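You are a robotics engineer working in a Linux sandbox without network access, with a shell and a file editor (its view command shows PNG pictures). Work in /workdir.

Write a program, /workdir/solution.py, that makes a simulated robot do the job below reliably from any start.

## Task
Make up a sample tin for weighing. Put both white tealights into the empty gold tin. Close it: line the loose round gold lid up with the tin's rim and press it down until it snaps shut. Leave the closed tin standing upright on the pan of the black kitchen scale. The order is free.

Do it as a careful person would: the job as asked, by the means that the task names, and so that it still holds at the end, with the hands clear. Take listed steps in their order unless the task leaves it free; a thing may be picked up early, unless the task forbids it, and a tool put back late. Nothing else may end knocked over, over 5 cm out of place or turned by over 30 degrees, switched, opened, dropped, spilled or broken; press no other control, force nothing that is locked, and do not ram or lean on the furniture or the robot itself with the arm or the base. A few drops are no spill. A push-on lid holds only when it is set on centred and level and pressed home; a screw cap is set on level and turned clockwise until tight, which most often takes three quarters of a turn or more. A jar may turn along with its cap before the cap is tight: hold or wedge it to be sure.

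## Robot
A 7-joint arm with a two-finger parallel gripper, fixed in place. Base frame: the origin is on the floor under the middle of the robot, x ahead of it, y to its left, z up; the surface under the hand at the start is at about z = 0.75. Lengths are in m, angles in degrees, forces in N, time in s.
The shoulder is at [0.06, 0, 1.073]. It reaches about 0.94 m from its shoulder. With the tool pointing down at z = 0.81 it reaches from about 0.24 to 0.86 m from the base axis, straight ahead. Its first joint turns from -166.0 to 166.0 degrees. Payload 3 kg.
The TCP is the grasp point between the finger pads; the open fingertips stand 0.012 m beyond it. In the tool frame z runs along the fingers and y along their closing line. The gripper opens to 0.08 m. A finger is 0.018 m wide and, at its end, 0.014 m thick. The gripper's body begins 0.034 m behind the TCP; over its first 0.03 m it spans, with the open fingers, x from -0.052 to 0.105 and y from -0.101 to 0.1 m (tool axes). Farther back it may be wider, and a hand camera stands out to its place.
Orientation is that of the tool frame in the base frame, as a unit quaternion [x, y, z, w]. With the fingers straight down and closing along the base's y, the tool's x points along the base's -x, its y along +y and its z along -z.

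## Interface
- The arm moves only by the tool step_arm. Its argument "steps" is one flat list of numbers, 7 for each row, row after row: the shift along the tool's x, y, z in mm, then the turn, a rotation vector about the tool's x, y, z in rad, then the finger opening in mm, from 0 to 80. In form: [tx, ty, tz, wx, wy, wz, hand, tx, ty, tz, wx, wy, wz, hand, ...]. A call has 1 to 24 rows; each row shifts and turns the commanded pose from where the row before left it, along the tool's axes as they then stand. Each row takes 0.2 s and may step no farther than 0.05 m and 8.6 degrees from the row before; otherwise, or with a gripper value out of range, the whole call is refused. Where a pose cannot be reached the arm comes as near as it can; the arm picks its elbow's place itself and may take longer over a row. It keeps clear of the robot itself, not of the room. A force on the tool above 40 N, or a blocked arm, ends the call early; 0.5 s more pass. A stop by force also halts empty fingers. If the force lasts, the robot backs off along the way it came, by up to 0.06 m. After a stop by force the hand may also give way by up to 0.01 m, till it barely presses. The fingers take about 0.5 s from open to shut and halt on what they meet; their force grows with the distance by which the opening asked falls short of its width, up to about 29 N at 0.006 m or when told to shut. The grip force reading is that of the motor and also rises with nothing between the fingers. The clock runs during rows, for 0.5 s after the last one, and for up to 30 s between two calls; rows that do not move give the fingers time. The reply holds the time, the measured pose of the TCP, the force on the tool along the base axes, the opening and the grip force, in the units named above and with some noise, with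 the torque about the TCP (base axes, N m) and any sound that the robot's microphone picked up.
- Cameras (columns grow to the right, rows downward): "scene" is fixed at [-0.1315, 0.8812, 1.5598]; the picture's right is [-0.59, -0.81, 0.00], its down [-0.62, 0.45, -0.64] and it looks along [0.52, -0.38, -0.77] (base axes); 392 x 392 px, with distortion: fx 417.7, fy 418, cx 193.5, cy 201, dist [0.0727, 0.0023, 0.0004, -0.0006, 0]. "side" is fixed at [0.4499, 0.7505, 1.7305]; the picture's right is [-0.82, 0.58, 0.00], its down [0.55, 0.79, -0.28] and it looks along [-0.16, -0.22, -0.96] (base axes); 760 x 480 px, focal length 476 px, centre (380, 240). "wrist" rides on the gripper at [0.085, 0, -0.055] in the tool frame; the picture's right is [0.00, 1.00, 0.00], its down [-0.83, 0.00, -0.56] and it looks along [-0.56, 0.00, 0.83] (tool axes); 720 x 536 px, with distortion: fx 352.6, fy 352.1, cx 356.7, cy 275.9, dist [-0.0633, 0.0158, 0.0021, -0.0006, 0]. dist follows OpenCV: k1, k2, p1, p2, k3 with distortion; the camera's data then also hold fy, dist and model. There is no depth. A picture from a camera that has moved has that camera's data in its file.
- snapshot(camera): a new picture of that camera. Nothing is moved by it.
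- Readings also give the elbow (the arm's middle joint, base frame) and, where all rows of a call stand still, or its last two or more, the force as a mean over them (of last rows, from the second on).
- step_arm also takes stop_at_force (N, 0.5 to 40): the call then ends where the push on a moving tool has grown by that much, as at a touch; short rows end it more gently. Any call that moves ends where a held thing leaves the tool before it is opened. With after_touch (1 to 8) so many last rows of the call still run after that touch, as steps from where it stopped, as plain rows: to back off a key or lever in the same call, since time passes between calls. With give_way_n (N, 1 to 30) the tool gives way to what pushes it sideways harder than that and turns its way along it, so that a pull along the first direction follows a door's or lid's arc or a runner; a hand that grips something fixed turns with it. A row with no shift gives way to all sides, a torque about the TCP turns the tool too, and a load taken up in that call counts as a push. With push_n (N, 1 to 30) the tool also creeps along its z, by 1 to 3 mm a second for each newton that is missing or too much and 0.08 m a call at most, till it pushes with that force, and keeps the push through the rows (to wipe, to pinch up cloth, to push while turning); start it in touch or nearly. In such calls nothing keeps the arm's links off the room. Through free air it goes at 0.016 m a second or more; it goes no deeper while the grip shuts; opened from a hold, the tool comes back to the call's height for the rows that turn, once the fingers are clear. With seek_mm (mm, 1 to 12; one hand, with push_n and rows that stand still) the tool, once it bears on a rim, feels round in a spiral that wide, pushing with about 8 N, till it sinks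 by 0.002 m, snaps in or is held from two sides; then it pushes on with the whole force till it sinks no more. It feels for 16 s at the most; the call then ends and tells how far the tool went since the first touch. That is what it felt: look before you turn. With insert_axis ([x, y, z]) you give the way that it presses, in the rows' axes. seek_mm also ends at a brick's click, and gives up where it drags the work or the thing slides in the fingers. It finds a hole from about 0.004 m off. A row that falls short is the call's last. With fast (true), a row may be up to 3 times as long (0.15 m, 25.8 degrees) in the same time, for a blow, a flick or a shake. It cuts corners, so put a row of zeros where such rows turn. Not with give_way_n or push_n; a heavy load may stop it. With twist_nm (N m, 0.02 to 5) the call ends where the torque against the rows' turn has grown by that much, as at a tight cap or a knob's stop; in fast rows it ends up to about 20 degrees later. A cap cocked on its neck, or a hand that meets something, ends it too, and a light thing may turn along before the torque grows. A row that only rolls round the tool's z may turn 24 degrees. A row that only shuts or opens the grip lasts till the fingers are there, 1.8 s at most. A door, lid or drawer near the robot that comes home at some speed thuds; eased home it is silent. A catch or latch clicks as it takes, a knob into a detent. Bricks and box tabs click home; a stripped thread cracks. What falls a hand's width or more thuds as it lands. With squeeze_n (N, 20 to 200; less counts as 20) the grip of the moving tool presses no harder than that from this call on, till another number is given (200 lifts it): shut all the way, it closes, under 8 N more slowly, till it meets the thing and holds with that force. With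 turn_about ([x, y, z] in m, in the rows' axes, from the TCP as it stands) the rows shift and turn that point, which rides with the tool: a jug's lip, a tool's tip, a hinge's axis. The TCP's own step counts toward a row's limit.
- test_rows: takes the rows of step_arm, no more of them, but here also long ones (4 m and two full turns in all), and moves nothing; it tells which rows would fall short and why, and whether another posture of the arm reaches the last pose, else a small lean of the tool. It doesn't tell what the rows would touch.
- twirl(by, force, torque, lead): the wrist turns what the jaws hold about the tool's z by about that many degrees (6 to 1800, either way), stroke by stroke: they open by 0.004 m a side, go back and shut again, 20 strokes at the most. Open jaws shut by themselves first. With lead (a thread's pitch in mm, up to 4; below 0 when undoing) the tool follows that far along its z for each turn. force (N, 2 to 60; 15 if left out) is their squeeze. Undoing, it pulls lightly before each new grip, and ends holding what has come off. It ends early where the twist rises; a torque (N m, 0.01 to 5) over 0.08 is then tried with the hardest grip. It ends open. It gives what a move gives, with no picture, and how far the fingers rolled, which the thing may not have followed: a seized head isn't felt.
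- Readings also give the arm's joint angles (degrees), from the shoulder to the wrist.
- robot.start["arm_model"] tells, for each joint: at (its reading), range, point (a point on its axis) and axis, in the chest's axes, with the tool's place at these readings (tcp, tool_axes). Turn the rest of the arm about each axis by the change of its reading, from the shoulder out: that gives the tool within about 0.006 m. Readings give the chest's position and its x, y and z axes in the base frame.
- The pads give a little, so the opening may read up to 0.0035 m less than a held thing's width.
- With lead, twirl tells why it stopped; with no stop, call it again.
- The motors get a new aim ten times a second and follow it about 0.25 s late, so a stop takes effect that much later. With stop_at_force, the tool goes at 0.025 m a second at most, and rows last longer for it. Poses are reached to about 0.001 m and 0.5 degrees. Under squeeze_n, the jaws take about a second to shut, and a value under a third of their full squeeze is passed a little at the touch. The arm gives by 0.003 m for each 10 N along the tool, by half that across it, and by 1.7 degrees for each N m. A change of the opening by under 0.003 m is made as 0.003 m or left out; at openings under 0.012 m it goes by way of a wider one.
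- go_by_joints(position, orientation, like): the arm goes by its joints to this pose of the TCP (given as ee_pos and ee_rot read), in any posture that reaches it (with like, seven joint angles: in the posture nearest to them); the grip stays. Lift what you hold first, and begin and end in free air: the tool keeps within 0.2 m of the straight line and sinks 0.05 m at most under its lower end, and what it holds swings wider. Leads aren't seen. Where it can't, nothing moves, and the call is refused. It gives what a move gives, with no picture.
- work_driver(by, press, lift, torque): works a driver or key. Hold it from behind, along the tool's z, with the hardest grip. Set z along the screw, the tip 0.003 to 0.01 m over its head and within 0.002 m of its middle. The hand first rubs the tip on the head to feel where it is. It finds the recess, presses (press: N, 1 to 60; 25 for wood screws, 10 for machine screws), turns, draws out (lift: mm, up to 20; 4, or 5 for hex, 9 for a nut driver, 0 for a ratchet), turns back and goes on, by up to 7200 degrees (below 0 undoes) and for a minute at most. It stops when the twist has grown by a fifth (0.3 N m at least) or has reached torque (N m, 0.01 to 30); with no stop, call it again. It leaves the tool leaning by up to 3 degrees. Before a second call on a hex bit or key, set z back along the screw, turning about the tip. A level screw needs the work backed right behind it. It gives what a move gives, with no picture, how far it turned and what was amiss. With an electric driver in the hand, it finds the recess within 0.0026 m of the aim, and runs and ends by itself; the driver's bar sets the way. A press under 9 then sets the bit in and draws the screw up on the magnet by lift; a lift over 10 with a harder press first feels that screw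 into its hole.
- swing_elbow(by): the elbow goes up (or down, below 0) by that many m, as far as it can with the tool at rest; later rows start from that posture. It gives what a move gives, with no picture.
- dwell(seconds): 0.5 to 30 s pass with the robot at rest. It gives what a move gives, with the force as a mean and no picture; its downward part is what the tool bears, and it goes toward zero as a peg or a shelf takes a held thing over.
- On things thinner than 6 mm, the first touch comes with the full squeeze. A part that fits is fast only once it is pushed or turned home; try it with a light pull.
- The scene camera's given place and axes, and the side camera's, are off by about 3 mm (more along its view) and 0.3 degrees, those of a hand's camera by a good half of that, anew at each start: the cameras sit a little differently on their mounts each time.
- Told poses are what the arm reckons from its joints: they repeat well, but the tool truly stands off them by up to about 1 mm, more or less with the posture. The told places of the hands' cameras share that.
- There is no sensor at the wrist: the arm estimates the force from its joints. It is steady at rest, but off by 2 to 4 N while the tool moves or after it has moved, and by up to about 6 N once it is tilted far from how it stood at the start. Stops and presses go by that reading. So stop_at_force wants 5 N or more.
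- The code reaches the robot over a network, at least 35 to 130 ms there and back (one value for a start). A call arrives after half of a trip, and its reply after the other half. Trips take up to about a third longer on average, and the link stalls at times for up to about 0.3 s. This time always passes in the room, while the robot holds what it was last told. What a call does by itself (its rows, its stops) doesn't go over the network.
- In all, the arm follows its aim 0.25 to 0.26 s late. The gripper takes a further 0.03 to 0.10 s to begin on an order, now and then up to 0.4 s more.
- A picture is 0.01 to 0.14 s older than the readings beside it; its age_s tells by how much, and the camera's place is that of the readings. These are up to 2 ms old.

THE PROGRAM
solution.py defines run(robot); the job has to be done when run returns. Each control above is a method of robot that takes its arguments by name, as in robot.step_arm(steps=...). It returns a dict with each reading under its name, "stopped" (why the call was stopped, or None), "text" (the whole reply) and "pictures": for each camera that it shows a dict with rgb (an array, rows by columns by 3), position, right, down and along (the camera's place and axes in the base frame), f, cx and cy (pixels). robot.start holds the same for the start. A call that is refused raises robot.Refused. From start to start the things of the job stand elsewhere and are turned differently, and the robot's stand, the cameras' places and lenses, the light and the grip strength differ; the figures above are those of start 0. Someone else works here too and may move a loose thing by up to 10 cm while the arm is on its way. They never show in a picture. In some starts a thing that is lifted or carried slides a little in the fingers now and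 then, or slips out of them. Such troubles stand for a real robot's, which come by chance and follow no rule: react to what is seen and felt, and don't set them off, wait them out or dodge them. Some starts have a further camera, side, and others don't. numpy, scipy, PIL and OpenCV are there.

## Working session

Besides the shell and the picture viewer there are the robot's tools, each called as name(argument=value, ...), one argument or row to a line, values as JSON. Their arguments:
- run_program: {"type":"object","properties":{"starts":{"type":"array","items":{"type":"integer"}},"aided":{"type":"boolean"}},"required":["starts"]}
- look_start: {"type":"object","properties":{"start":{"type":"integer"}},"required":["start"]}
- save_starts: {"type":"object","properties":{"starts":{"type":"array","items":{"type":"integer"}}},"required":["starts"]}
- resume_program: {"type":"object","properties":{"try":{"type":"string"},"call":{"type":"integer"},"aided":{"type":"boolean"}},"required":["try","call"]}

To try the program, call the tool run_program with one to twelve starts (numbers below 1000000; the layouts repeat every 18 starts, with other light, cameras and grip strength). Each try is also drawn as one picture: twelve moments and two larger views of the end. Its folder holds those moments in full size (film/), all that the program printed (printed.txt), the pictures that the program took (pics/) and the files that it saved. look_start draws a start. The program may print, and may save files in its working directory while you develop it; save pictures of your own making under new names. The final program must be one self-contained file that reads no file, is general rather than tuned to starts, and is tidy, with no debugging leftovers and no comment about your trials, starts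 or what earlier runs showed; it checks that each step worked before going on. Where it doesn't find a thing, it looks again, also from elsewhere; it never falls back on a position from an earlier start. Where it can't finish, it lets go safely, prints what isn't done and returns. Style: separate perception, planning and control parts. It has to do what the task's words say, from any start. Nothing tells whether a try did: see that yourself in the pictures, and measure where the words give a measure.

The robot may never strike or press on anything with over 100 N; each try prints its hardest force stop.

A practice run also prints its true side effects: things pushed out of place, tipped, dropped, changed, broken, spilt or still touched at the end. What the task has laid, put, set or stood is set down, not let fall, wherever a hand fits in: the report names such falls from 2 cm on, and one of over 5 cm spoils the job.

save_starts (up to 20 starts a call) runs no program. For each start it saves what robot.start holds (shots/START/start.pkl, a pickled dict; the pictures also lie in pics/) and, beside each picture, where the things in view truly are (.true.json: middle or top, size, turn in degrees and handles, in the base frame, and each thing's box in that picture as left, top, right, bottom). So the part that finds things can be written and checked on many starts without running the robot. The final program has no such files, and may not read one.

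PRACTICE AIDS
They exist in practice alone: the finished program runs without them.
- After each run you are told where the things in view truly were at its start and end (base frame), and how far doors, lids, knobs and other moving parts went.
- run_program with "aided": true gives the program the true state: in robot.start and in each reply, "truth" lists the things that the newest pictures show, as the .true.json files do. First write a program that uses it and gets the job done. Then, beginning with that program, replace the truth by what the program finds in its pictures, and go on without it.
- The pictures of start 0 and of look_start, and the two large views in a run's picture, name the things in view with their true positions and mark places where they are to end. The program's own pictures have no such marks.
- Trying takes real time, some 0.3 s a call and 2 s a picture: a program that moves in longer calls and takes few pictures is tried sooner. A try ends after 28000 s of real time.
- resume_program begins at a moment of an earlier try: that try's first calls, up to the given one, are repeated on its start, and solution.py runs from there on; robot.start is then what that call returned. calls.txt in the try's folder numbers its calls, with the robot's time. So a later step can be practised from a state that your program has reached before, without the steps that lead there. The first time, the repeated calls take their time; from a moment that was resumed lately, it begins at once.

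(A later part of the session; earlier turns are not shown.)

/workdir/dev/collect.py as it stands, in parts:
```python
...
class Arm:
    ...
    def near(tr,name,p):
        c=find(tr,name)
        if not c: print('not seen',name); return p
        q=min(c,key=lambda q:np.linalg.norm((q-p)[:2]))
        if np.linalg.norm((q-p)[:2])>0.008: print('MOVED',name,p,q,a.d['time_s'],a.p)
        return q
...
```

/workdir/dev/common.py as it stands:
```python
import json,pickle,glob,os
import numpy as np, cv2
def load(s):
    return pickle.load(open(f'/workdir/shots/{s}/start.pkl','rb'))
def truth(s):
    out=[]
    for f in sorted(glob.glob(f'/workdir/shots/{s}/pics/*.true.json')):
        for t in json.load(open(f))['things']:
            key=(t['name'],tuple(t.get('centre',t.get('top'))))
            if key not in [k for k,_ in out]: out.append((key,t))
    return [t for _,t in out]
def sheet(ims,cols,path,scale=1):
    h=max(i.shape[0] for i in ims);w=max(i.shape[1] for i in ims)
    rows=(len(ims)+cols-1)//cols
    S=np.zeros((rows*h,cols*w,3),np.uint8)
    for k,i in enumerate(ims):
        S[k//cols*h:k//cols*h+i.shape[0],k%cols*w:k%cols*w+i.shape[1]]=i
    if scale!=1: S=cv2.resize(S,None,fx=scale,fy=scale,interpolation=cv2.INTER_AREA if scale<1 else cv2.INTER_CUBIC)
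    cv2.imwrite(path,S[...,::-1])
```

View /workdir/dev/a.png

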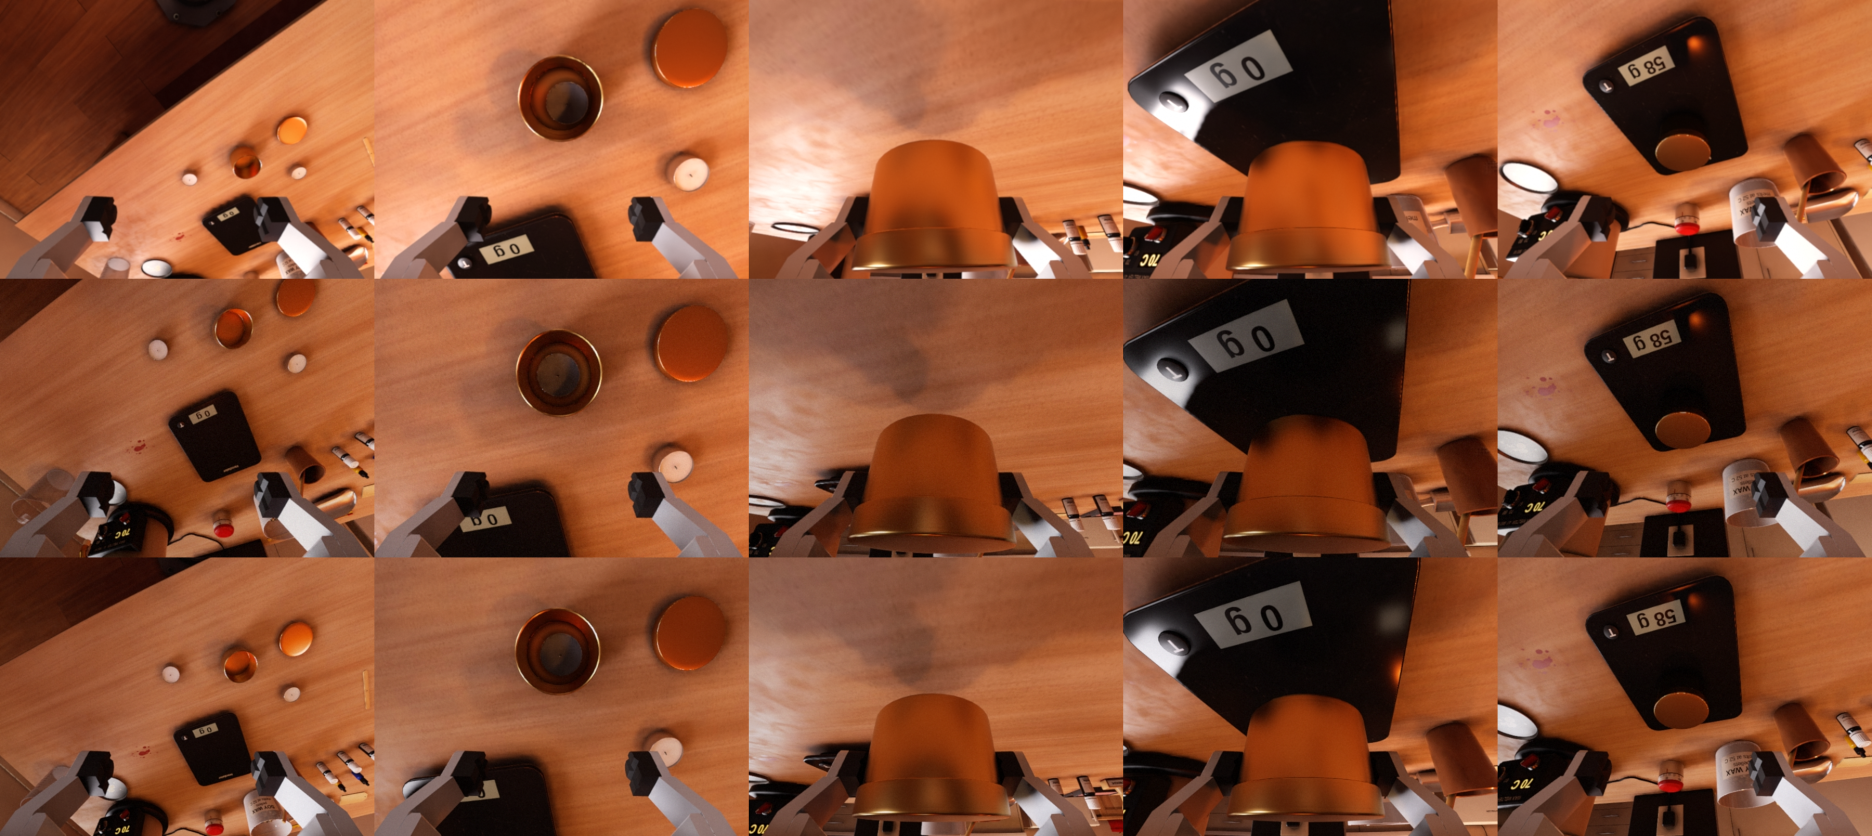

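```bash
cd /workdir/dev; cat > p0_head.py <<'E'
"""Make up a sample tin: two tealights in, lid snapped on, tin stood on the scale.

Lengths are in metres and angles in degrees, in the robot's base frame.
"""
from collections import namedtuple

import cv2
import numpy as np
from scipy import ndimage, optimize, signal
from scipy.spatial.transform import Rotation

# ----------------------------------------------------------------------------
# Measures of the things and of the robot
# ----------------------------------------------------------------------------

TABLE_Z = 0.75
UP = np.array([0.0, 0.0, 1.0])

# A round thing; `edge` is the radius of the circle that its top shows in a picture.
Kind = namedtuple("Kind", "name radius height edge")
TEALIGHT = Kind("tealight", 0.019, 0.017, 0.0188)
LID = Kind("lid", 0.035, 0.011, 0.0345)
OPEN_TIN = Kind("open tin", 0.033, 0.046, 0.0322)
CLOSED_TIN = Kind("closed tin", 0.035, 0.049, 0.0345)
TIN_FLOOR = 0.004

SCALE_HALF = np.array([0.110, 0.085])
SCALE_CORNER = 0.02
SCALE_HEIGHT = 0.018
PAN_SHIFT = 0.018

SHOULDER = np.array([0.06, 0.0])
REACH = (0.24, 0.90)
FINGERTIP = 0.012


def at_height(point, z):
    return np.array([point[0], point[1], z])


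def heading(angle):
    return np.array([np.cos(np.radians(angle)), np.sin(np.radians(angle)), 0.0])


def gap(a, b):
    """Horizontal distance between two points."""
    return float(np.hypot(a[0] - b[0], a[1] - b[1]))


def unit_circle(count):
    return np.array([heading(angle) for angle in np.arange(count) * 360.0 / count])


E
cat > p1_perc.py <<'E'
# ----------------------------------------------------------------------------
# Perception
# ----------------------------------------------------------------------------

Circle = namedtuple("Circle", "centre radius quality seen")
Scale = namedtuple("Scale", "centre yaw pan")


class Picture:
    """A camera picture with its projection and its edges."""

    def __init__(self, data, mount=None):
        self.rgb = np.asarray(data["rgb"], np.float32)
        self.origin = np.array(data["position"], float)
        self.axes = np.column_stack([data["right"], data["down"], data["along"]])
        if mount is not None:
            self.origin, self.axes = remount(self.origin, self.axes, mount)
        self.focal = np.array([data["f"], data.get("fy", data["f"])])
        self.middle = np.array([data["cx"], data["cy"]])
        self.dist = np.array(data.get("dist", np.zeros(5)), float)
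        self.clear = np.zeros(self.rgb.shape[:2], np.float32)
        self.clear[3:-3, 3:-3] = 1.0
        self.edges = self._find_edges()

    def _find_edges(self):
        """Per pixel: the edge normal as a doubled angle, the edge's weight (0..1) and its energy."""
        tone = cv2.GaussianBlur(np.log(self.rgb + 20.0), (0, 0), 1.0)
        gx = cv2.Scharr(tone, -1, 1, 0, scale=1 / 32)
        gy = cv2.Scharr(tone, -1, 0, 1, scale=1 / 32)
        energy = (gx * gx + gy * gy).sum(2) + 1e-9
        floor = 2.0 * np.median(energy) + 1.2 * cv2.GaussianBlur(energy, (0, 0), 3.0)
        weight = energy ** 2 / (energy ** 2 + floor ** 2)
        return np.dstack([(gx * gx - gy * gy).sum(2), (2 * gx * gy).sum(2), weight, energy])

    def project(self, points):
        """Pixels of base-frame points; those far outside the view land off the picture."""
        local = (np.asarray(points) - self.origin) @ self.axes
        depth = np.maximum(local[..., 2], 1e-6)
        x, y = np.clip(local[..., 0] / depth, -3, 3), np.clip(local[..., 1] / depth, -3, 3)
        k1, k2, p1, p2, k3 = self.dist[:5]
        r2 = np.minimum(x * x + y * y, 2.5)
        gain = 1 + r2 * (k1 + r2 * (k2 + r2 * k3))
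        bent = np.stack([x * gain + 2 * p1 * x * y + p2 * (r2 + 2 * x * x),
                         y * gain + 2 * p2 * x * y + p1 * (r2 + 2 * y * y)], -1)
        return bent * self.focal + self.middle

    def hide(self, points):
        """Leave out what the convex body with these corners covers."""
        cv2.fillConvexPoly(self.clear, cv2.convexHull(self.project(points).astype(np.int32)), 0.0)

    def pixel_size(self, point):
        return float(np.linalg.norm(point - self.origin) / self.focal[0])

    def along_outlines(self, outlines):
        """Edge support, edge energy and visibility along closed outlines (outline, point, xyz)."""
        pixels = self.project(outlines)
        tangent = np.roll(pixels, -1, 1) - np.roll(pixels, 1, 1)
        normal = np.arctan2(tangent[..., 0], -tangent[..., 1])
        cos2, sin2, weight, energy = np.moveaxis(sample(self.edges, pixels), -1, 0)
        agree = np.maximum(np.cos(np.arctan2(sin2, cos2) - 2 * normal), 0.0) ** 3
        seen = sample(self.clear, pixels) > 0.99
        return weight * agree * seen, energy * agree * seen, seen


def sample(image, pixels):
    return cv2.remap(image, pixels.astype(np.float32), None, cv2.INTER_LINEAR)


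def remount(origin, axes, mount):
    """A camera's place and axes after a small shift and turn on its mount."""
    return origin + axes @ mount[:3], axes @ Rotation.from_rotvec(mount[3:]).as_matrix()


def level_grid(centre, half_width, cell, z):
    steps = np.arange(-round(half_width / cell), round(half_width / cell) + 1) * cell
    x, y = np.meshgrid(centre[0] + steps, centre[1] + steps)
    return np.dstack([x, y, np.full_like(x, z)])


def in_reach(points):
    distance = np.linalg.norm(points[..., :2] - SHOULDER, axis=-1)
    return (distance > REACH[0]) & (distance < REACH[1])


def circle_candidates(pictures, radius, near, half_width, cell):
    """(score, centre) of level circles at the height of `near` that the pictures agree on."""
    grid = level_grid(near, half_width + radius + 2 * cell, cell, near[2])
    offsets = level_grid((0, 0), radius + 2 * cell, cell, 0)
    ring = np.maximum(1 - np.abs(np.linalg.norm(offsets, axis=2) - radius) / cell, 0)
    ring /= ring.sum()
    bearing = np.arctan2(offsets[..., 1], offsets[..., 0])
    fields, cover = {2: 0.0, 4: 0.0}, 0.0
    for picture in pictures:
        pixels = picture.project(grid)
        cos2, sin2, weight, _ = np.moveaxis(sample(picture.edges, pixels), -1, 0)
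        angle = np.arctan2(sin2, cos2) / 2
        normal = np.dstack([np.cos(angle), np.sin(angle)])
        by_y, by_x = np.gradient(pixels, axis=(0, 1))
        on_plane = np.arctan2((normal * by_y).sum(2), (normal * by_x).sum(2))
        seen = sample(picture.clear, pixels)
        cover = cover + seen
        for order in fields:
            fields[order] = fields[order] + seen * weight * np.exp(1j * order * on_plane)
    votes = sum(signal.fftconvolve(field, ring * np.exp(-1j * order * bearing), "same").real
                for order, field in fields.items()) / len(fields)
    views = signal.fftconvolve(cover, ring, "same")
    score = votes / np.maximum(views, 0.8 * min(len(pictures), 2))
    score *= in_reach(grid) & (np.linalg.norm(grid - near, axis=2) <= half_width)
    peaks = (score == ndimage.maximum_filter(score, int(radius / cell) | 1)) & (score > 0.12)
    return sorted(zip(score[peaks], grid[peaks]), key=lambda peak: -peak[0])[:6]


def fit_circle(picture, centre, radius, plane=np.eye(3)):
    """Draw a circle onto the edges near it, within the plane of the given x and y axes."""
    flat = unit_circle(120)
    rays, design = flat @ plane.T, flat + UP
    slack = max(0.0007, picture.pixel_size(centre))
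    index = np.arange(len(rays))
    for width in (3.5, 2.5, 2.0, 2.0):
        offsets = np.linspace(-width, width, 57) * slack
        support, energy, seen = picture.along_outlines(centre + (radius + offsets)[:, None, None] * rays)
        best = np.argmax(np.sqrt(energy) * np.exp(-(offsets / offsets[-1]) ** 2)[:, None], 0)
        found, strength = offsets[best], support[best, index]
        change = np.zeros(3)
        for _ in range(6):
            weight = strength / (1 + ((found - design @ change) / slack) ** 2) ** 2
            change = np.linalg.solve(design.T @ (design * weight[:, None]) + 0.1 * np.eye(3),
                                     design.T @ (weight * found))
        centre, radius = centre + plane[:, :2] @ change[:2], radius + change[2]
    seen = seen[len(offsets) // 2]
    good = seen & (strength > 0.3) & (np.abs(found - design @ change) < slack)
    return Circle(centre, radius, good.sum() / max(seen.sum(), 1), seen.mean())


def top_colour(picture, circle):
    """Green and blue of a circle's inside, each as a share of its red."""
    spots = circle.centre + circle.radius * np.linspace(0.3, 0.8, 4)[:, None, None] * unit_circle(24)
    red, green, blue = np.median(sample(picture.rgb, picture.project(spots)), (0, 1)) + 1.0
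    return green / red, blue / red


E
cat > evalcommon.py <<'E'
from common import *
exec(open('/workdir/dev/p0_head.py').read()+open('/workdir/dev/p1_perc.py').read())
np.set_printoptions(precision=2,suppress=True,linewidth=200)
def T(tr,name): return [np.array(t.get('centre',t.get('top'))) for t in tr if t['name']==name]
def full(s):
    tr=truth(s%18); t=[x for x in tr if x['name']=='candle tin'][0]; c=np.array(t['centre']); ex,ey=heading(t['yaw']),heading(t['yaw']+90)
    return dict(tin=[c],lid=[c-0.13*ex],tl=[c+0.14*ex-0.03*ey,c-0.1*ex+0.12*ey],scale=c+0.12*ex+0.22*ey,pan=c+0.12*ex+0.238*ey,yaw=t['yaw'])
def recs(run,name): return [pickle.load(open(f,'rb')) for f in sorted(glob.glob(f'/workdir/runs/{run}/*_{name}.pkl'))]
E
cat > e1.py <<'E'
from evalcommon import *
import time
def show(pics,F,cell):
    o=''
    for k,key in ((TEALIGHT,'tl'),(LID,'lid'),(OPEN_TIN,'tin')):
        c=circle_candidates(pics,k.edge,at_height(F['tin'][0],TABLE_Z+k.height),0.6,cell)
        o+=f' | {key} '+' '.join(f"{s:.2f}{'*' if min(gap(p,q) for q in F[key])<0.012 else ''}" for s,p in c[:3+(key=='tl')])
    return o
for s in range(0,38,3):
    d=load(s); t=time.time(); print(s,show([Picture(d['pictures']['scene'])],full(s),0.002),round(time.time()-t,1))
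for s in (17,11,15,7,16):
    print('survey',s,show([Picture(r['pic']) for r in recs(f'007_start{s}','survey')],full(s),0.0015))
for s in (17,15,7):
  for name,k,key in (('cal',OPEN_TIN,'tin'),('tlhi',TEALIGHT,'tl'),('tllo',TEALIGHT,'tl'),('lidhi',LID,'lid'),('lidmid',LID,'lid'),('lidlo',LID,'lid'),('lidat',LID,'lid'),('closed',CLOSED_TIN,'tin')):
    for r in recs(f'007_start{s}',name):
        p=Picture(r['pic']); q=min(full(s)[key],key=lambda q:gap(q,r['read']['ee_pos']))
        c=circle_candidates([p],k.edge,at_height(q,TABLE_Z+k.height),0.12,0.001)
        fs=[fit_circle(p,x[1],k.edge) for x in c[:2]]
        print(s,name,*[f'| {x[0]:.2f} e{(f.centre-q)[:2]*1000} r{f.radius*1000:.2f} q{f.quality:.2f} {np.array(top_colour(p,f))}' for x,f in zip(c,fs)])
E
python3 e1.py
```

```text
0  | tl 0.71* 0.67* 0.28 0.24 | lid 0.50* 0.33 0.26 | tin 0.44 0.37* 0.27 0.8
3  | tl 0.79* 0.78* 0.29 0.27 | lid 0.63 0.58* 0.33 | tin 0.66* 0.56 0.42 0.7
6  | tl 0.65* 0.56* 0.28 0.27 | lid 0.50 0.48* 0.33 | tin 0.59* 0.53 0.36 0.7
9  | tl 0.80* 0.74* 0.30 0.29 | lid 0.68 0.50* 0.29 | tin 0.70* 0.51 0.31 0.7
12  | tl 0.70* 0.66* 0.28 0.28 | lid 0.45* 0.36 0.28 | tin 0.49 0.43* 0.29 0.7
15  | tl 0.76* 0.73* 0.32 0.32 | lid 0.69 0.49* 0.29 | tin 0.72* 0.49 0.31 0.7
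18  | tl 0.64* 0.53* 0.25 0.25 | lid 0.45 0.41* 0.25 | tin 0.54* 0.40 0.24 0.7
21  | tl 0.73* 0.64* 0.31 0.29 | lid 0.53* 0.43 0.36 | tin 0.49* 0.44 0.36 0.7
24  | tl 0.74* 0.74* 0.30 0.25 | lid 0.45* 0.34 0.24 | tin 0.48 0.36* 0.24 0.7
27  | tl 0.69* 0.61* 0.28 0.25 | lid 0.65 0.52* 0.32 | tin 0.65* 0.52 0.33 0.7
30  | tl 0.63* 0.48* 0.27 0.25 | lid 0.42 0.37* 0.33 | tin 0.46* 0.36 0.35 0.7
33  | tl 0.65* 0.60* 0.29 0.28 | lid 0.48* 0.46 0.35 | tin 0.52 0.51* 0.37 0.7
36  | tl 0.69* 0.62* 0.31 0.24 | lid 0.48* 0.46 0.22 | tin 0.53* 0.40 0.28 0.7
survey 17  | tl 0.66* 0.57* 0.23 0.20 | lid 0.55* 0.27 0.21 | tin 0.39* 0.29 0.18
survey 11  | tl 0.70* 0.55* 0.29 0.22 | lid 0.46* 0.33 0.19 | tin 0.52* 0.24 0.16
survey 15  | tl 0.69* 0.53* 0.28 0.26 | lid 0.36* 0.33 0.27 | tin 0.52* 0.33 0.27
survey 7  | tl 0.70* 0.60* 0.20 0.20 | lid 0.56* 0.33 0.20 | tin 0.50* 0.28 0.15
survey 16  | tl 0.71* 0.58* 0.23 0.21 | lid 0.49* 0.30 0.17 | tin 0.50* 0.22 0.18
17 cal | 0.50 e[-1.41  0.58] r31.63 q1.00 [0.29 0.04] | 0.35 e[-94.41 -11.15] r31.32 q0.72 [0.34 0.08]
17 cal | 0.48 e[0.71 0.85] r31.62 q1.00 [0.28 0.04] | 0.21 e[-105.49  -11.51] r29.91 q0.80 [0.34 0.06]
17 cal | 0.54 e[0.06 1.59] r32.13 q0.88 [0.27 0.03] | 0.27 e[-113.13  -20.71] r31.84 q0.62 [0.68 0.35]
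17 cal | 0.48 e[ 1.79 -0.28] r31.39 q1.00 [0.32 0.03] | 0.12 e[ 34.35 114.71] r31.87 q0.28 [0.54 0.4 ]
17 cal | 0.48 e[1.3  0.29] r31.87 q0.96 [0.26 0.03]
17 tlhi | 0.51 e[-0.6  -0.41] r18.24 q0.94 [0.84 0.78]
17 tlhi | 0.56 e[-0.25 -0.36] r18.45 q0.91 [0.82 0.71] | 0.14 e[ -26.39 -107.71] r22.71 q0.74 [1. 1.]
17 tllo | 0.51 e[0.6  0.25] r19.00 q0.96 [0.84 0.81] | 0.15 e[104.68   3.93] r19.40 q0.33 [0.48 0.33]
17 tllo | 0.43 e[0.2  0.55] r19.14 q0.96 [0.8  0.72] | 0.14 e[89.93 45.41] r17.27 q0.35 [0.55 0.42]
17 lidhi | 0.44 e[0.97 0.6 ] r34.78 q0.89 [0.68 0.31] | 0.15 e[119.82   1.55] r34.47 q0.33 [0.36 0.07]
17 lidmid | 0.43 e[0.59 0.04] r34.77 q0.97 [0.31 0.07] | 0.15 e[111.84 -11.53] r34.17 q0.32 [0.34 0.07]
17 lidlo | 0.47 e[1.15 0.54] r34.54 q0.94 [0.55 0.27]
17 lidat | 0.46 e[1.71 0.76] r34.38 q0.93 [0.94 0.71] | 0.16 e[107.14 -10.71] r34.74 q0.41 [0.4  0.09]
17 closed | 0.43 e[-1.13  1.68] r34.18 q0.94 [0.32 0.08] | 0.12 e[ 53.53 101.85] r34.67 q0.33 [0.54 0.43]
15 cal | 0.52 e[-0.99 -2.24] r31.87 q0.97 [0.27 0.04] | 0.36 e[-11.74  89.38] r31.35 q0.68 [0.33 0.06]
15 cal | 0.51 e[-1.81 -0.91] r31.90 q0.98 [0.25 0.05] | 0.20 e[-14.92 104.66] r30.52 q0.78 [0.32 0.05]
15 cal | 0.53 e[-1.47 -0.53] r31.92 q0.98 [0.3  0.04] | 0.24 e[-24.51 110.34] r31.73 q0.56 [0.61 0.27]
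15 cal | 0.50 e[-1.3   0.93] r31.61 q1.00 [0.29 0.03]
15 cal | 0.46 e[-1.07  1.29] r31.57 q0.95 [0.27 0.04]
15 tlhi | 0.52 e[-3.76  1.51] r18.28 q0.96 [0.78 0.71]
15 tlhi | 0.55 e[-3.55 -0.53] r18.53 q0.91 [0.76 0.63]
15 tllo | 0.49 e[-1.92  0.2 ] r19.11 q0.93 [0.79 0.76] | 0.15 e[  -2.27 -101.41] r19.27 q0.33 [0.49 0.38]
15 tllo | 0.41 e[-1.64 -1.13] r19.33 q0.97 [0.76 0.65] | 0.15 e[ 57.68 -80.12] r17.47 q0.39 [0.52 0.42]
15 lidhi | 0.45 e[-2.59  0.84] r34.86 q0.91 [0.66 0.35] | 0.13 e[  -2.4  -118.59] r34.87 q0.26 [0.33 0.05]
15 lidmid | 0.40 e[-2.14  1.18] r34.29 q0.92 [0.3  0.07] | 0.13 e[ -12.26 -113.79] r34.62 q0.28 [0.32 0.06]
15 lidlo | 0.45 e[-1.86 -0.14] r34.77 q0.89 [0.37 0.09] | 0.16 e[  -4.26 -115.08] r34.10 q0.41 [0.33 0.08]
15 lidat | 0.36 e[-1.01 -0.38] r35.29 q0.94 [0.37 0.11]
15 closed | 0.41 e[-2.34  1.23] r34.47 q0.88 [0.3  0.07]
7 cal | 0.54 e[1.42 1.18] r31.88 q0.96 [0.29 0.04] | 0.40 e[-90.02  -9.7 ] r31.68 q0.66 [0.35 0.08]
7 cal | 0.50 e[-0.17 -0.37] r31.88 q1.00 [0.28 0.05] | 0.21 e[-104.65  -13.37] r30.08 q0.75 [0.35 0.06]
7 cal | 0.54 e[-0.06  0.19] r31.93 q0.98 [0.3  0.04] | 0.28 e[-109.4  -23.1] r31.72 q0.63 [0.66 0.35]
7 cal | 0.48 e[-1.74  0.28] r31.70 q0.99 [0.31 0.03]
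7 cal | 0.46 e[-2.1   0.25] r31.53 q0.93 [0.28 0.04]
7 tlhi | 0.53 e[-1.65 -1.77] r18.20 q0.95 [0.85 0.79]
7 tlhi | 0.56 e[-0.55 -1.97] r18.37 q0.93 [0.83 0.73] | 0.13 e[ -25.23 -109.41] r22.23 q0.69 [1. 1.]
7 tllo | 0.52 e[-1.  -0.4] r18.97 q0.98 [0.83 0.83] | 0.15 e[-119.68   13.07] r20.14 q0.42 [0.43 0.12]
7 tllo | 0.43 e[-0.45 -0.69] r19.03 q0.97 [0.82 0.75] | 0.14 e[81.84 51.87] r17.27 q0.40 [0.59 0.45]
7 lidhi | 0.48 e[-1.95 -1.19] r34.79 q0.93 [0.73 0.43] | 0.15 e[120.32   0.86] r35.76 q0.28 [0.36 0.06]
7 lidmid | 0.45 e[-1.41 -1.06] r34.74 q0.97 [0.31 0.07] | 0.15 e[114.16   0.02] r33.67 q0.38 [0.34 0.06]
7 lidlo | 0.46 e[-1.13 -0.4 ] r34.33 q0.97 [0.45 0.13]
7 lidat | 0.49 e[-0.76  0.15] r34.38 q0.95 [0.56 0.26] | 0.12 e[ 5.83 67.5 ] r33.89 q0.33 [0.61 0.37]
7 closed | 0.30 e[-0.8   1.81] r35.58 q0.68 [0.34 0.07] | 0.13 e[58.44 98.17] r33.36 q0.32 [0.49 0.42]
```

```bash
cd /workdir; ls; ls dev; cat dev/p0_head.py; cat dev/p1_perc.py
```

```text
dev
pics
runs
shots
solution.py
start0
a.png
b.png
base.py
base2.py
c.png
collect.py
common.py
d.png
e1.py
evalcommon.py
p0_head.py
p1_perc.py
pr.py
"""Make up a sample tin: two tealights in, lid snapped on, tin stood on the scale.

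Lengths are in metres and angles in degrees, in the robot's base frame.
"""
from collections import namedtuple

import cv2
import numpy as np
from scipy import ndimage, optimize, signal
from scipy.spatial.transform import Rotation

# ----------------------------------------------------------------------------
# Measures of the things and of the robot
# ----------------------------------------------------------------------------

TABLE_Z = 0.75
UP = np.array([0.0, 0.0, 1.0])

# A round thing; `edge` is the radius of the circle that its top shows in a picture.
Kind = namedtuple("Kind", "name radius height edge")
TEALIGHT = Kind("tealight", 0.019, 0.017, 0.0188)
LID = Kind("lid", 0.035, 0.011, 0.0345)
OPEN_TIN = Kind("open tin", 0.033, 0.046, 0.0322)
CLOSED_TIN = Kind("closed tin", 0.035, 0.049, 0.0345)
TIN_FLOOR = 0.004

SCALE_HALF = np.array([0.110, 0.085])
SCALE_CORNER = 0.02
SCALE_HEIGHT = 0.018
PAN_SHIFT = 0.018

SHOULDER = np.array([0.06, 0.0])
REACH = (0.24, 0.90)
FINGERTIP = 0.012


def at_height(point, z):
    return np.array([point[0], point[1], z])


def heading(angle):
    return np.array([np.cos(np.radians(angle)), np.sin(np.radians(angle)), 0.0])


def gap(a, b):
    """Horizontal distance between two points."""
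    return float(np.hypot(a[0] - b[0], a[1] - b[1]))


def unit_circle(count):
    return np.array([heading(angle) for angle in np.arange(count) * 360.0 / count])


# ----------------------------------------------------------------------------
# Perception
# ----------------------------------------------------------------------------

Circle = namedtuple("Circle", "centre radius quality seen")
Scale = namedtuple("Scale", "centre yaw pan")


class Picture:
    """A camera picture with its projection and its edges."""

    def __init__(self, data, mount=None):
        self.rgb = np.asarray(data["rgb"], np.float32)
        self.origin = np.array(data["position"], float)
        self.axes = np.column_stack([data["right"], data["down"], data["along"]])
        if mount is not None:
            self.origin, self.axes = remount(self.origin, self.axes, mount)
        self.focal = np.array([data["f"], data.get("fy", data["f"])])
        self.middle = np.array([data["cx"], data["cy"]])
        self.dist = np.array(data.get("dist", np.zeros(5)), float)
        self.clear = np.zeros(self.rgb.shape[:2], np.float32)
        self.clear[3:-3, 3:-3] = 1.0
        self.edges = self._find_edges()

    def _find_edges(self):
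        """Per pixel: the edge normal as a doubled angle, the edge's weight (0..1) and its energy."""
        tone = cv2.GaussianBlur(np.log(self.rgb + 20.0), (0, 0), 1.0)
        gx = cv2.Scharr(tone, -1, 1, 0, scale=1 / 32)
        gy = cv2.Scharr(tone, -1, 0, 1, scale=1 / 32)
        energy = (gx * gx + gy * gy).sum(2) + 1e-9
        floor = 2.0 * np.median(energy) + 1.2 * cv2.GaussianBlur(energy, (0, 0), 3.0)
        weight = energy ** 2 / (energy ** 2 + floor ** 2)
        return np.dstack([(gx * gx - gy * gy).sum(2), (2 * gx * gy).sum(2), weight, energy])

    def project(self, points):
        """Pixels of base-frame points; those far outside the view land off the picture."""
        local = (np.asarray(points) - self.origin) @ self.axes
        depth = np.maximum(local[..., 2], 1e-6)
        x, y = np.clip(local[..., 0] / depth, -3, 3), np.clip(local[..., 1] / depth, -3, 3)
        k1, k2, p1, p2, k3 = self.dist[:5]
        r2 = np.minimum(x * x + y * y, 2.5)
        gain = 1 + r2 * (k1 + r2 * (k2 + r2 * k3))
        bent = np.stack([x * gain + 2 * p1 * x * y + p2 * (r2 + 2 * x * x),
                         y * gain + 2 * p2 * x * y + p1 * (r2 + 2 * y * y)], -1)
        return bent * self.focal + self.middle

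    def hide(self, points):
        """Leave out what the convex body with these corners covers."""
        cv2.fillConvexPoly(self.clear, cv2.convexHull(self.project(points).astype(np.int32)), 0.0)

    def pixel_size(self, point):
        return float(np.linalg.norm(point - self.origin) / self.focal[0])

    def along_outlines(self, outlines):
        """Edge support, edge energy and visibility along closed outlines (outline, point, xyz)."""
        pixels = self.project(outlines)
        tangent = np.roll(pixels, -1, 1) - np.roll(pixels, 1, 1)
        normal = np.arctan2(tangent[..., 0], -tangent[..., 1])
        cos2, sin2, weight, energy = np.moveaxis(sample(self.edges, pixels), -1, 0)
        agree = np.maximum(np.cos(np.arctan2(sin2, cos2) - 2 * normal), 0.0) ** 3
        seen = sample(self.clear, pixels) > 0.99
        return weight * agree * seen, energy * agree * seen, seen


def sample(image, pixels):
    return cv2.remap(image, pixels.astype(np.float32), None, cv2.INTER_LINEAR)


def remount(origin, axes, mount):
    """A camera's place and axes after a small shift and turn on its mount."""
    return origin + axes @ mount[:3], axes @ Rotation.from_rotvec(mount[3:]).as_matrix()


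def level_grid(centre, half_width, cell, z):
    steps = np.arange(-round(half_width / cell), round(half_width / cell) + 1) * cell
    x, y = np.meshgrid(centre[0] + steps, centre[1] + steps)
    return np.dstack([x, y, np.full_like(x, z)])


def in_reach(points):
    distance = np.linalg.norm(points[..., :2] - SHOULDER, axis=-1)
    return (distance > REACH[0]) & (distance < REACH[1])


def circle_candidates(pictures, radius, near, half_width, cell):
    """(score, centre) of level circles at the height of `near` that the pictures agree on."""
    grid = level_grid(near, half_width + radius + 2 * cell, cell, near[2])
    offsets = level_grid((0, 0), radius + 2 * cell, cell, 0)
    ring = np.maximum(1 - np.abs(np.linalg.norm(offsets, axis=2) - radius) / cell, 0)
    ring /= ring.sum()
    bearing = np.arctan2(offsets[..., 1], offsets[..., 0])
    fields, cover = {2: 0.0, 4: 0.0}, 0.0
    for picture in pictures:
        pixels = picture.project(grid)
        cos2, sin2, weight, _ = np.moveaxis(sample(picture.edges, pixels), -1, 0)
        angle = np.arctan2(sin2, cos2) / 2
        normal = np.dstack([np.cos(angle), np.sin(angle)])
        by_y, by_x = np.gradient(pixels, axis=(0, 1))
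        on_plane = np.arctan2((normal * by_y).sum(2), (normal * by_x).sum(2))
        seen = sample(picture.clear, pixels)
        cover = cover + seen
        for order in fields:
            fields[order] = fields[order] + seen * weight * np.exp(1j * order * on_plane)
    votes = sum(signal.fftconvolve(field, ring * np.exp(-1j * order * bearing), "same").real
                for order, field in fields.items()) / len(fields)
    views = signal.fftconvolve(cover, ring, "same")
    score = votes / np.maximum(views, 0.8 * min(len(pictures), 2))
    score *= in_reach(grid) & (np.linalg.norm(grid - near, axis=2) <= half_width)
    peaks = (score == ndimage.maximum_filter(score, int(radius / cell) | 1)) & (score > 0.12)
    return sorted(zip(score[peaks], grid[peaks]), key=lambda peak: -peak[0])[:6]


def fit_circle(picture, centre, radius, plane=np.eye(3)):
    """Draw a circle onto the edges near it, within the plane of the given x and y axes."""
    flat = unit_circle(120)
    rays, design = flat @ plane.T, flat + UP
    slack = max(0.0007, picture.pixel_size(centre))
    index = np.arange(len(rays))
    for width in (3.5, 2.5, 2.0, 2.0):
        offsets = np.linspace(-width, width, 57) * slack
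        support, energy, seen = picture.along_outlines(centre + (radius + offsets)[:, None, None] * rays)
        best = np.argmax(np.sqrt(energy) * np.exp(-(offsets / offsets[-1]) ** 2)[:, None], 0)
        found, strength = offsets[best], support[best, index]
        change = np.zeros(3)
        for _ in range(6):
            weight = strength / (1 + ((found - design @ change) / slack) ** 2) ** 2
            change = np.linalg.solve(design.T @ (design * weight[:, None]) + 0.1 * np.eye(3),
                                     design.T @ (weight * found))
        centre, radius = centre + plane[:, :2] @ change[:2], radius + change[2]
    seen = seen[len(offsets) // 2]
    good = seen & (strength > 0.3) & (np.abs(found - design @ change) < slack)
    return Circle(centre, radius, good.sum() / max(seen.sum(), 1), seen.mean())


def top_colour(picture, circle):
    """Green and blue of a circle's inside, each as a share of its red."""
    spots = circle.centre + circle.radius * np.linspace(0.3, 0.8, 4)[:, None, None] * unit_circle(24)
    red, green, blue = np.median(sample(picture.rgb, picture.project(spots)), (0, 1)) + 1.0
    return green / red, blue / red
```

```bash
cd /workdir; cat dev/collect.py; cat dev/evalcommon.py; cat dev/common.py; cat dev/e1.py
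```

```text
import pickle
import numpy as np
from scipy.spatial.transform import Rotation
np.set_printoptions(precision=4,suppress=True,linewidth=200)
UP=np.array([0,0,1.])
def attitude(yaw, lean=0.0):
    return Rotation.from_euler('ZY', [yaw, -lean], degrees=True).as_matrix() @ np.diag([-1., 1, -1])
class Arm:
    def __init__(s, robot):
        s.robot=robot; s.opening=80; s.take(robot.start); s.n=0
    def take(s,d):
        s.d=d; s.p=np.array(d['ee_pos']); s.R=Rotation.from_quat(d['ee_rot']).as_matrix()
        if d['stopped'] or d.get('heard'): print('   !',d['time_s'],s.p,d['stopped'],d.get('heard'))
        return d
    def rows(s,rows,**kw):
        for i in range(0,len(rows),24):
            d=s.take(s.robot.step_arm(steps=[float(v) for r in rows[i:i+24] for v in (*r,s.opening)],**kw))
            if d['stopped']: break
        return d
    def glide(s,p,R,step=0.035,**kw):
        rv=Rotation.from_matrix(s.R.T@R).as_rotvec(); sh=np.array(p)-s.p
        n=int(max(1,np.ceil(np.linalg.norm(sh)/step),np.ceil(np.linalg.norm(rv)/0.14)))
        return s.rows([[*((s.R@Rotation.from_rotvec(rv*i/n).as_matrix()).T@sh*1000/n),*(rv/n)] for i in range(n)],**kw)
    def move(s,p,R,tol=0.002,tries=3,**kw):
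        errs=[]
        for i in range(tries):
            d=s.glide(p,R if (i==0 or np.linalg.norm(Rotation.from_matrix(s.R.T@R).as_rotvec())>0.01) else s.R,**kw); e=s.p-p; errs.append(np.round(e*1000,1).tolist())
            if d['stopped'] or np.linalg.norm(e)<tol: break
        if len(errs)>1 or tol<0.001: print('   errs',errs)
        return d
    def down(s,dz,**kw): return s.glide(s.p-UP*dz,s.R,**kw)
    def grip(s,w,**kw):
        s.opening=w; d=s.rows([[0]*6]*2,**kw); print('   grip',w,d['gripper_width'],d['finger_force']); return d
    def snap(s,name,cam='wrist'):
        d=s.robot.snapshot(camera=cam)
        pickle.dump(dict(pic=d['pictures'][cam],truth=d['truth'],read={k:v for k,v in s.d.items() if k not in('pictures','truth')}),open(f'{s.n:03d}_{name}.pkl','wb')); s.n+=1
        return d['truth']
def find(tr,name): return [np.array(t.get('centre',t.get('top'))) for t in tr if t['name']==name]
def az(p): return np.degrees(np.arctan2(p[1],p[0]-0.06))
def at(p,z): return np.array([p[0],p[1],z])
def run(robot):
    a=Arm(robot); tr=robot.start['truth']
    tin=find(tr,'candle tin')[0]; pan=find(tr,'kitchen scale pan')[0]
    def view(t,yaw,x,z,lean=0):
        R=attitude(yaw,lean); a.move(t-R@[x,0,z],R)
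    def near(tr,name,p):
        c=find(tr,name)
        if not c: print('not seen',name); return p
        q=min(c,key=lambda q:np.linalg.norm((q-p)[:2]))
        if np.linalg.norm((q-p)[:2])>0.008: print('MOVED',name,p,q,a.d['time_s'],a.p)
        return q
    for d in (-14,14):
        y=az(tin)+d; a.move(np.array([0.06+0.42*np.cos(np.radians(y)),0.42*np.sin(np.radians(y)),1.08]),attitude(y,-8)); tr=a.snap('survey')
    a.snap('scene','scene')
    lid=find(tr,'tin lid')[0]; tl=find(tr,'tealight')
    for dy,x,z,l in ((70,0.01,0.10,0),(0,0.038,0.075,0),(0,-0.04,0.06,-15),(-70,0.01,0.10,0),(-70,0.038,0.075,0)):
        view(at(tin,0.796),az(tin)+dy,x,z,l); tin=near(a.snap('cal'),'candle tin',tin)
    for k,t in enumerate(tl):
        yaw=az(t); R=attitude(yaw)
        view(at(t,0.767),yaw,0,0.13); t=near(a.snap('tlhi'),'tealight',t)
        view(at(t,0.767),yaw,0.0,0.05); t=near(a.snap('tllo'),'tealight',t)
        a.opening=56; a.move(at(t,0.80),R); a.down(0.80-0.770,step=0.01,stop_at_force=8); a.grip(0)
        a.move(at(t,0.85),R,step=0.02); a.snap('tlheld')
        yaw=az(tin); R=attitude(yaw)
        view(at(tin,0.796),yaw,0.038,0.075); tin=near(a.snap('tltin'),'candle tin',tin)
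        a.move(at(tin,0.83),R,tol=0.001); a.move(at(tin,0.811),R,step=0.005); a.grip(48)
        a.move(at(tin,0.84),R); a.opening=80
        view(at(tin,0.796),yaw,0.035,0.08,-20); tin=near(a.snap('inside'),'candle tin',tin)
    yaw=az(lid)-40; R=attitude(yaw)
    view(at(lid,0.761),yaw,0,0.13); lid=near(a.snap('lidhi'),'tin lid',lid)
    view(at(lid,0.761),yaw,0.038,0.075); lid=near(a.snap('lidmid'),'tin lid',lid)
    view(at(lid,0.761),yaw,0,0.05); lid=near(a.snap('lidlo'),'tin lid',lid)
    a.move(at(lid,0.78),R,tol=0.0007); a.down(a.p[2]-0.7645,step=0.005,stop_at_force=8); a.snap('lidat'); a.grip(0)
    a.move(at(lid,0.85),R,step=0.02); a.snap('lidheld')
    yaw=az(tin); R=attitude(yaw)
    view(at(tin,0.796),yaw,0.038,0.075); tr=a.snap('lidtin'); tin=near(tr,'candle tin',tin)
    for off in [(0,0)]+[(1.2*np.cos(t),1.2*np.sin(t)) for t in np.arange(6)*np.pi/3]:
        a.move(at(tin,0.8135)+np.array([*off,0])/1000,R,tol=0.0004,tries=5)
        d=a.down(0.016,step=0.002,stop_at_force=6); print('touch',off,a.p); a.snap('lidtouch')
        if a.p[2]<0.8065: break
        a.down(-0.004)
    d=a.rows([[0]*6]*8,push_n=15); print('push',a.p,d['ft_force'])
    d=a.down(-0.006,step=0.003); print('ease',a.p,d['ft_force'])
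    a.grip(80); a.down(-0.05,step=0.02)
    view(at(tin,0.799),yaw,0.038,0.075); tin=near(a.snap('closed'),'candle tin',tin)
    lean=20; R=attitude(yaw,lean)
    a.move(at(tin,0.85),R); tin=near(a.snap('closedlo'),'candle tin',tin)
    a.move(at(tin,0.825),R,tol=0.0007); a.down(0.825-0.781,step=0.005,stop_at_force=8); a.snap('tinat'); a.snap('tinat_scene','scene'); a.grip(0)
    a.down(-0.04,step=0.01); tr=a.snap('tinheld'); print([(t['centre'],t['tilt']) for t in tr if t['name'] in('candle tin','tin lid')])
    R=attitude(az(pan),lean)
    a.move(at(pan,0.86)-R@[-0.06,0,0],R,step=0.025); tr=a.snap('scaleheld'); pan=near(tr,'kitchen scale pan',pan)
    a.move(at(pan,0.815),R,step=0.02);  tr=a.snap('scaleover'); print([(t['centre'],t['tilt']) for t in tr if t['name'] in('candle tin','tin lid')], a.d['joint angles'])
    a.down(0.025,step=0.003,stop_at_force=6); a.grip(80); a.down(-0.06,step=0.015)
    view(at(pan,0.817),az(pan),-0.06,0.13,10); a.snap('final'); a.snap('final_scene','scene')
from common import *
exec(open('/workdir/dev/p0_head.py').read()+open('/workdir/dev/p1_perc.py').read())
np.set_printoptions(precision=2,suppress=True,linewidth=200)
def T(tr,name): return [np.array(t.get('centre',t.get('top'))) for t in tr if t['name']==name]
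def full(s):
    tr=truth(s%18); t=[x for x in tr if x['name']=='candle tin'][0]; c=np.array(t['centre']); ex,ey=heading(t['yaw']),heading(t['yaw']+90)
    return dict(tin=[c],lid=[c-0.13*ex],tl=[c+0.14*ex-0.03*ey,c-0.1*ex+0.12*ey],scale=c+0.12*ex+0.22*ey,pan=c+0.12*ex+0.238*ey,yaw=t['yaw'])
def recs(run,name): return [pickle.load(open(f,'rb')) for f in sorted(glob.glob(f'/workdir/runs/{run}/*_{name}.pkl'))]
import json,pickle,glob,os
import numpy as np, cv2
def load(s):
    return pickle.load(open(f'/workdir/shots/{s}/start.pkl','rb'))
def truth(s):
    out=[]
    for f in sorted(glob.glob(f'/workdir/shots/{s}/pics/*.true.json')):
        for t in json.load(open(f))['things']:
            key=(t['name'],tuple(t.get('centre',t.get('top'))))
            if key not in [k for k,_ in out]: out.append((key,t))
    return [t for _,t in out]
def sheet(ims,cols,path,scale=1):
    h=max(i.shape[0] for i in ims);w=max(i.shape[1] for i in ims)
    rows=(len(ims)+cols-1)//cols
    S=np.zeros((rows*h,cols*w,3),np.uint8)
    for k,i in enumerate(ims):
        S[k//cols*h:k//cols*h+i.shape[0],k%cols*w:k%cols*w+i.shape[1]]=i
    if scale!=1: S=cv2.resize(S,None,fx=scale,fy=scale,interpolation=cv2.INTER_AREA if scale<1 else cv2.INTER_CUBIC)
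    cv2.imwrite(path,S[...,::-1])
from evalcommon import *
import time
def show(pics,F,cell):
    o=''
    for k,key in ((TEALIGHT,'tl'),(LID,'lid'),(OPEN_TIN,'tin')):
        c=circle_candidates(pics,k.edge,at_height(F['tin'][0],TABLE_Z+k.height),0.6,cell)
        o+=f' | {key} '+' '.join(f"{s:.2f}{'*' if min(gap(p,q) for q in F[key])<0.012 else ''}" for s,p in c[:3+(key=='tl')])
    return o
for s in range(0,38,3):
    d=load(s); t=time.time(); print(s,show([Picture(d['pictures']['scene'])],full(s),0.002),round(time.time()-t,1))
for s in (17,11,15,7,16):
    print('survey',s,show([Picture(r['pic']) for r in recs(f'007_start{s}','survey')],full(s),0.0015))
for s in (17,15,7):
  for name,k,key in (('cal',OPEN_TIN,'tin'),('tlhi',TEALIGHT,'tl'),('tllo',TEALIGHT,'tl'),('lidhi',LID,'lid'),('lidmid',LID,'lid'),('lidlo',LID,'lid'),('lidat',LID,'lid'),('closed',CLOSED_TIN,'tin')):
    for r in recs(f'007_start{s}',name):
        p=Picture(r['pic']); q=min(full(s)[key],key=lambda q:gap(q,r['read']['ee_pos']))
        c=circle_candidates([p],k.edge,at_height(q,TABLE_Z+k.height),0.12,0.001)
        fs=[fit_circle(p,x[1],k.edge) for x in c[:2]]
        print(s,name,*[f'| {x[0]:.2f} e{(f.centre-q)[:2]*1000} r{f.radius*1000:.2f} q{f.quality:.2f} {np.array(top_colour(p,f))}' for x,f in zip(c,fs)])
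```

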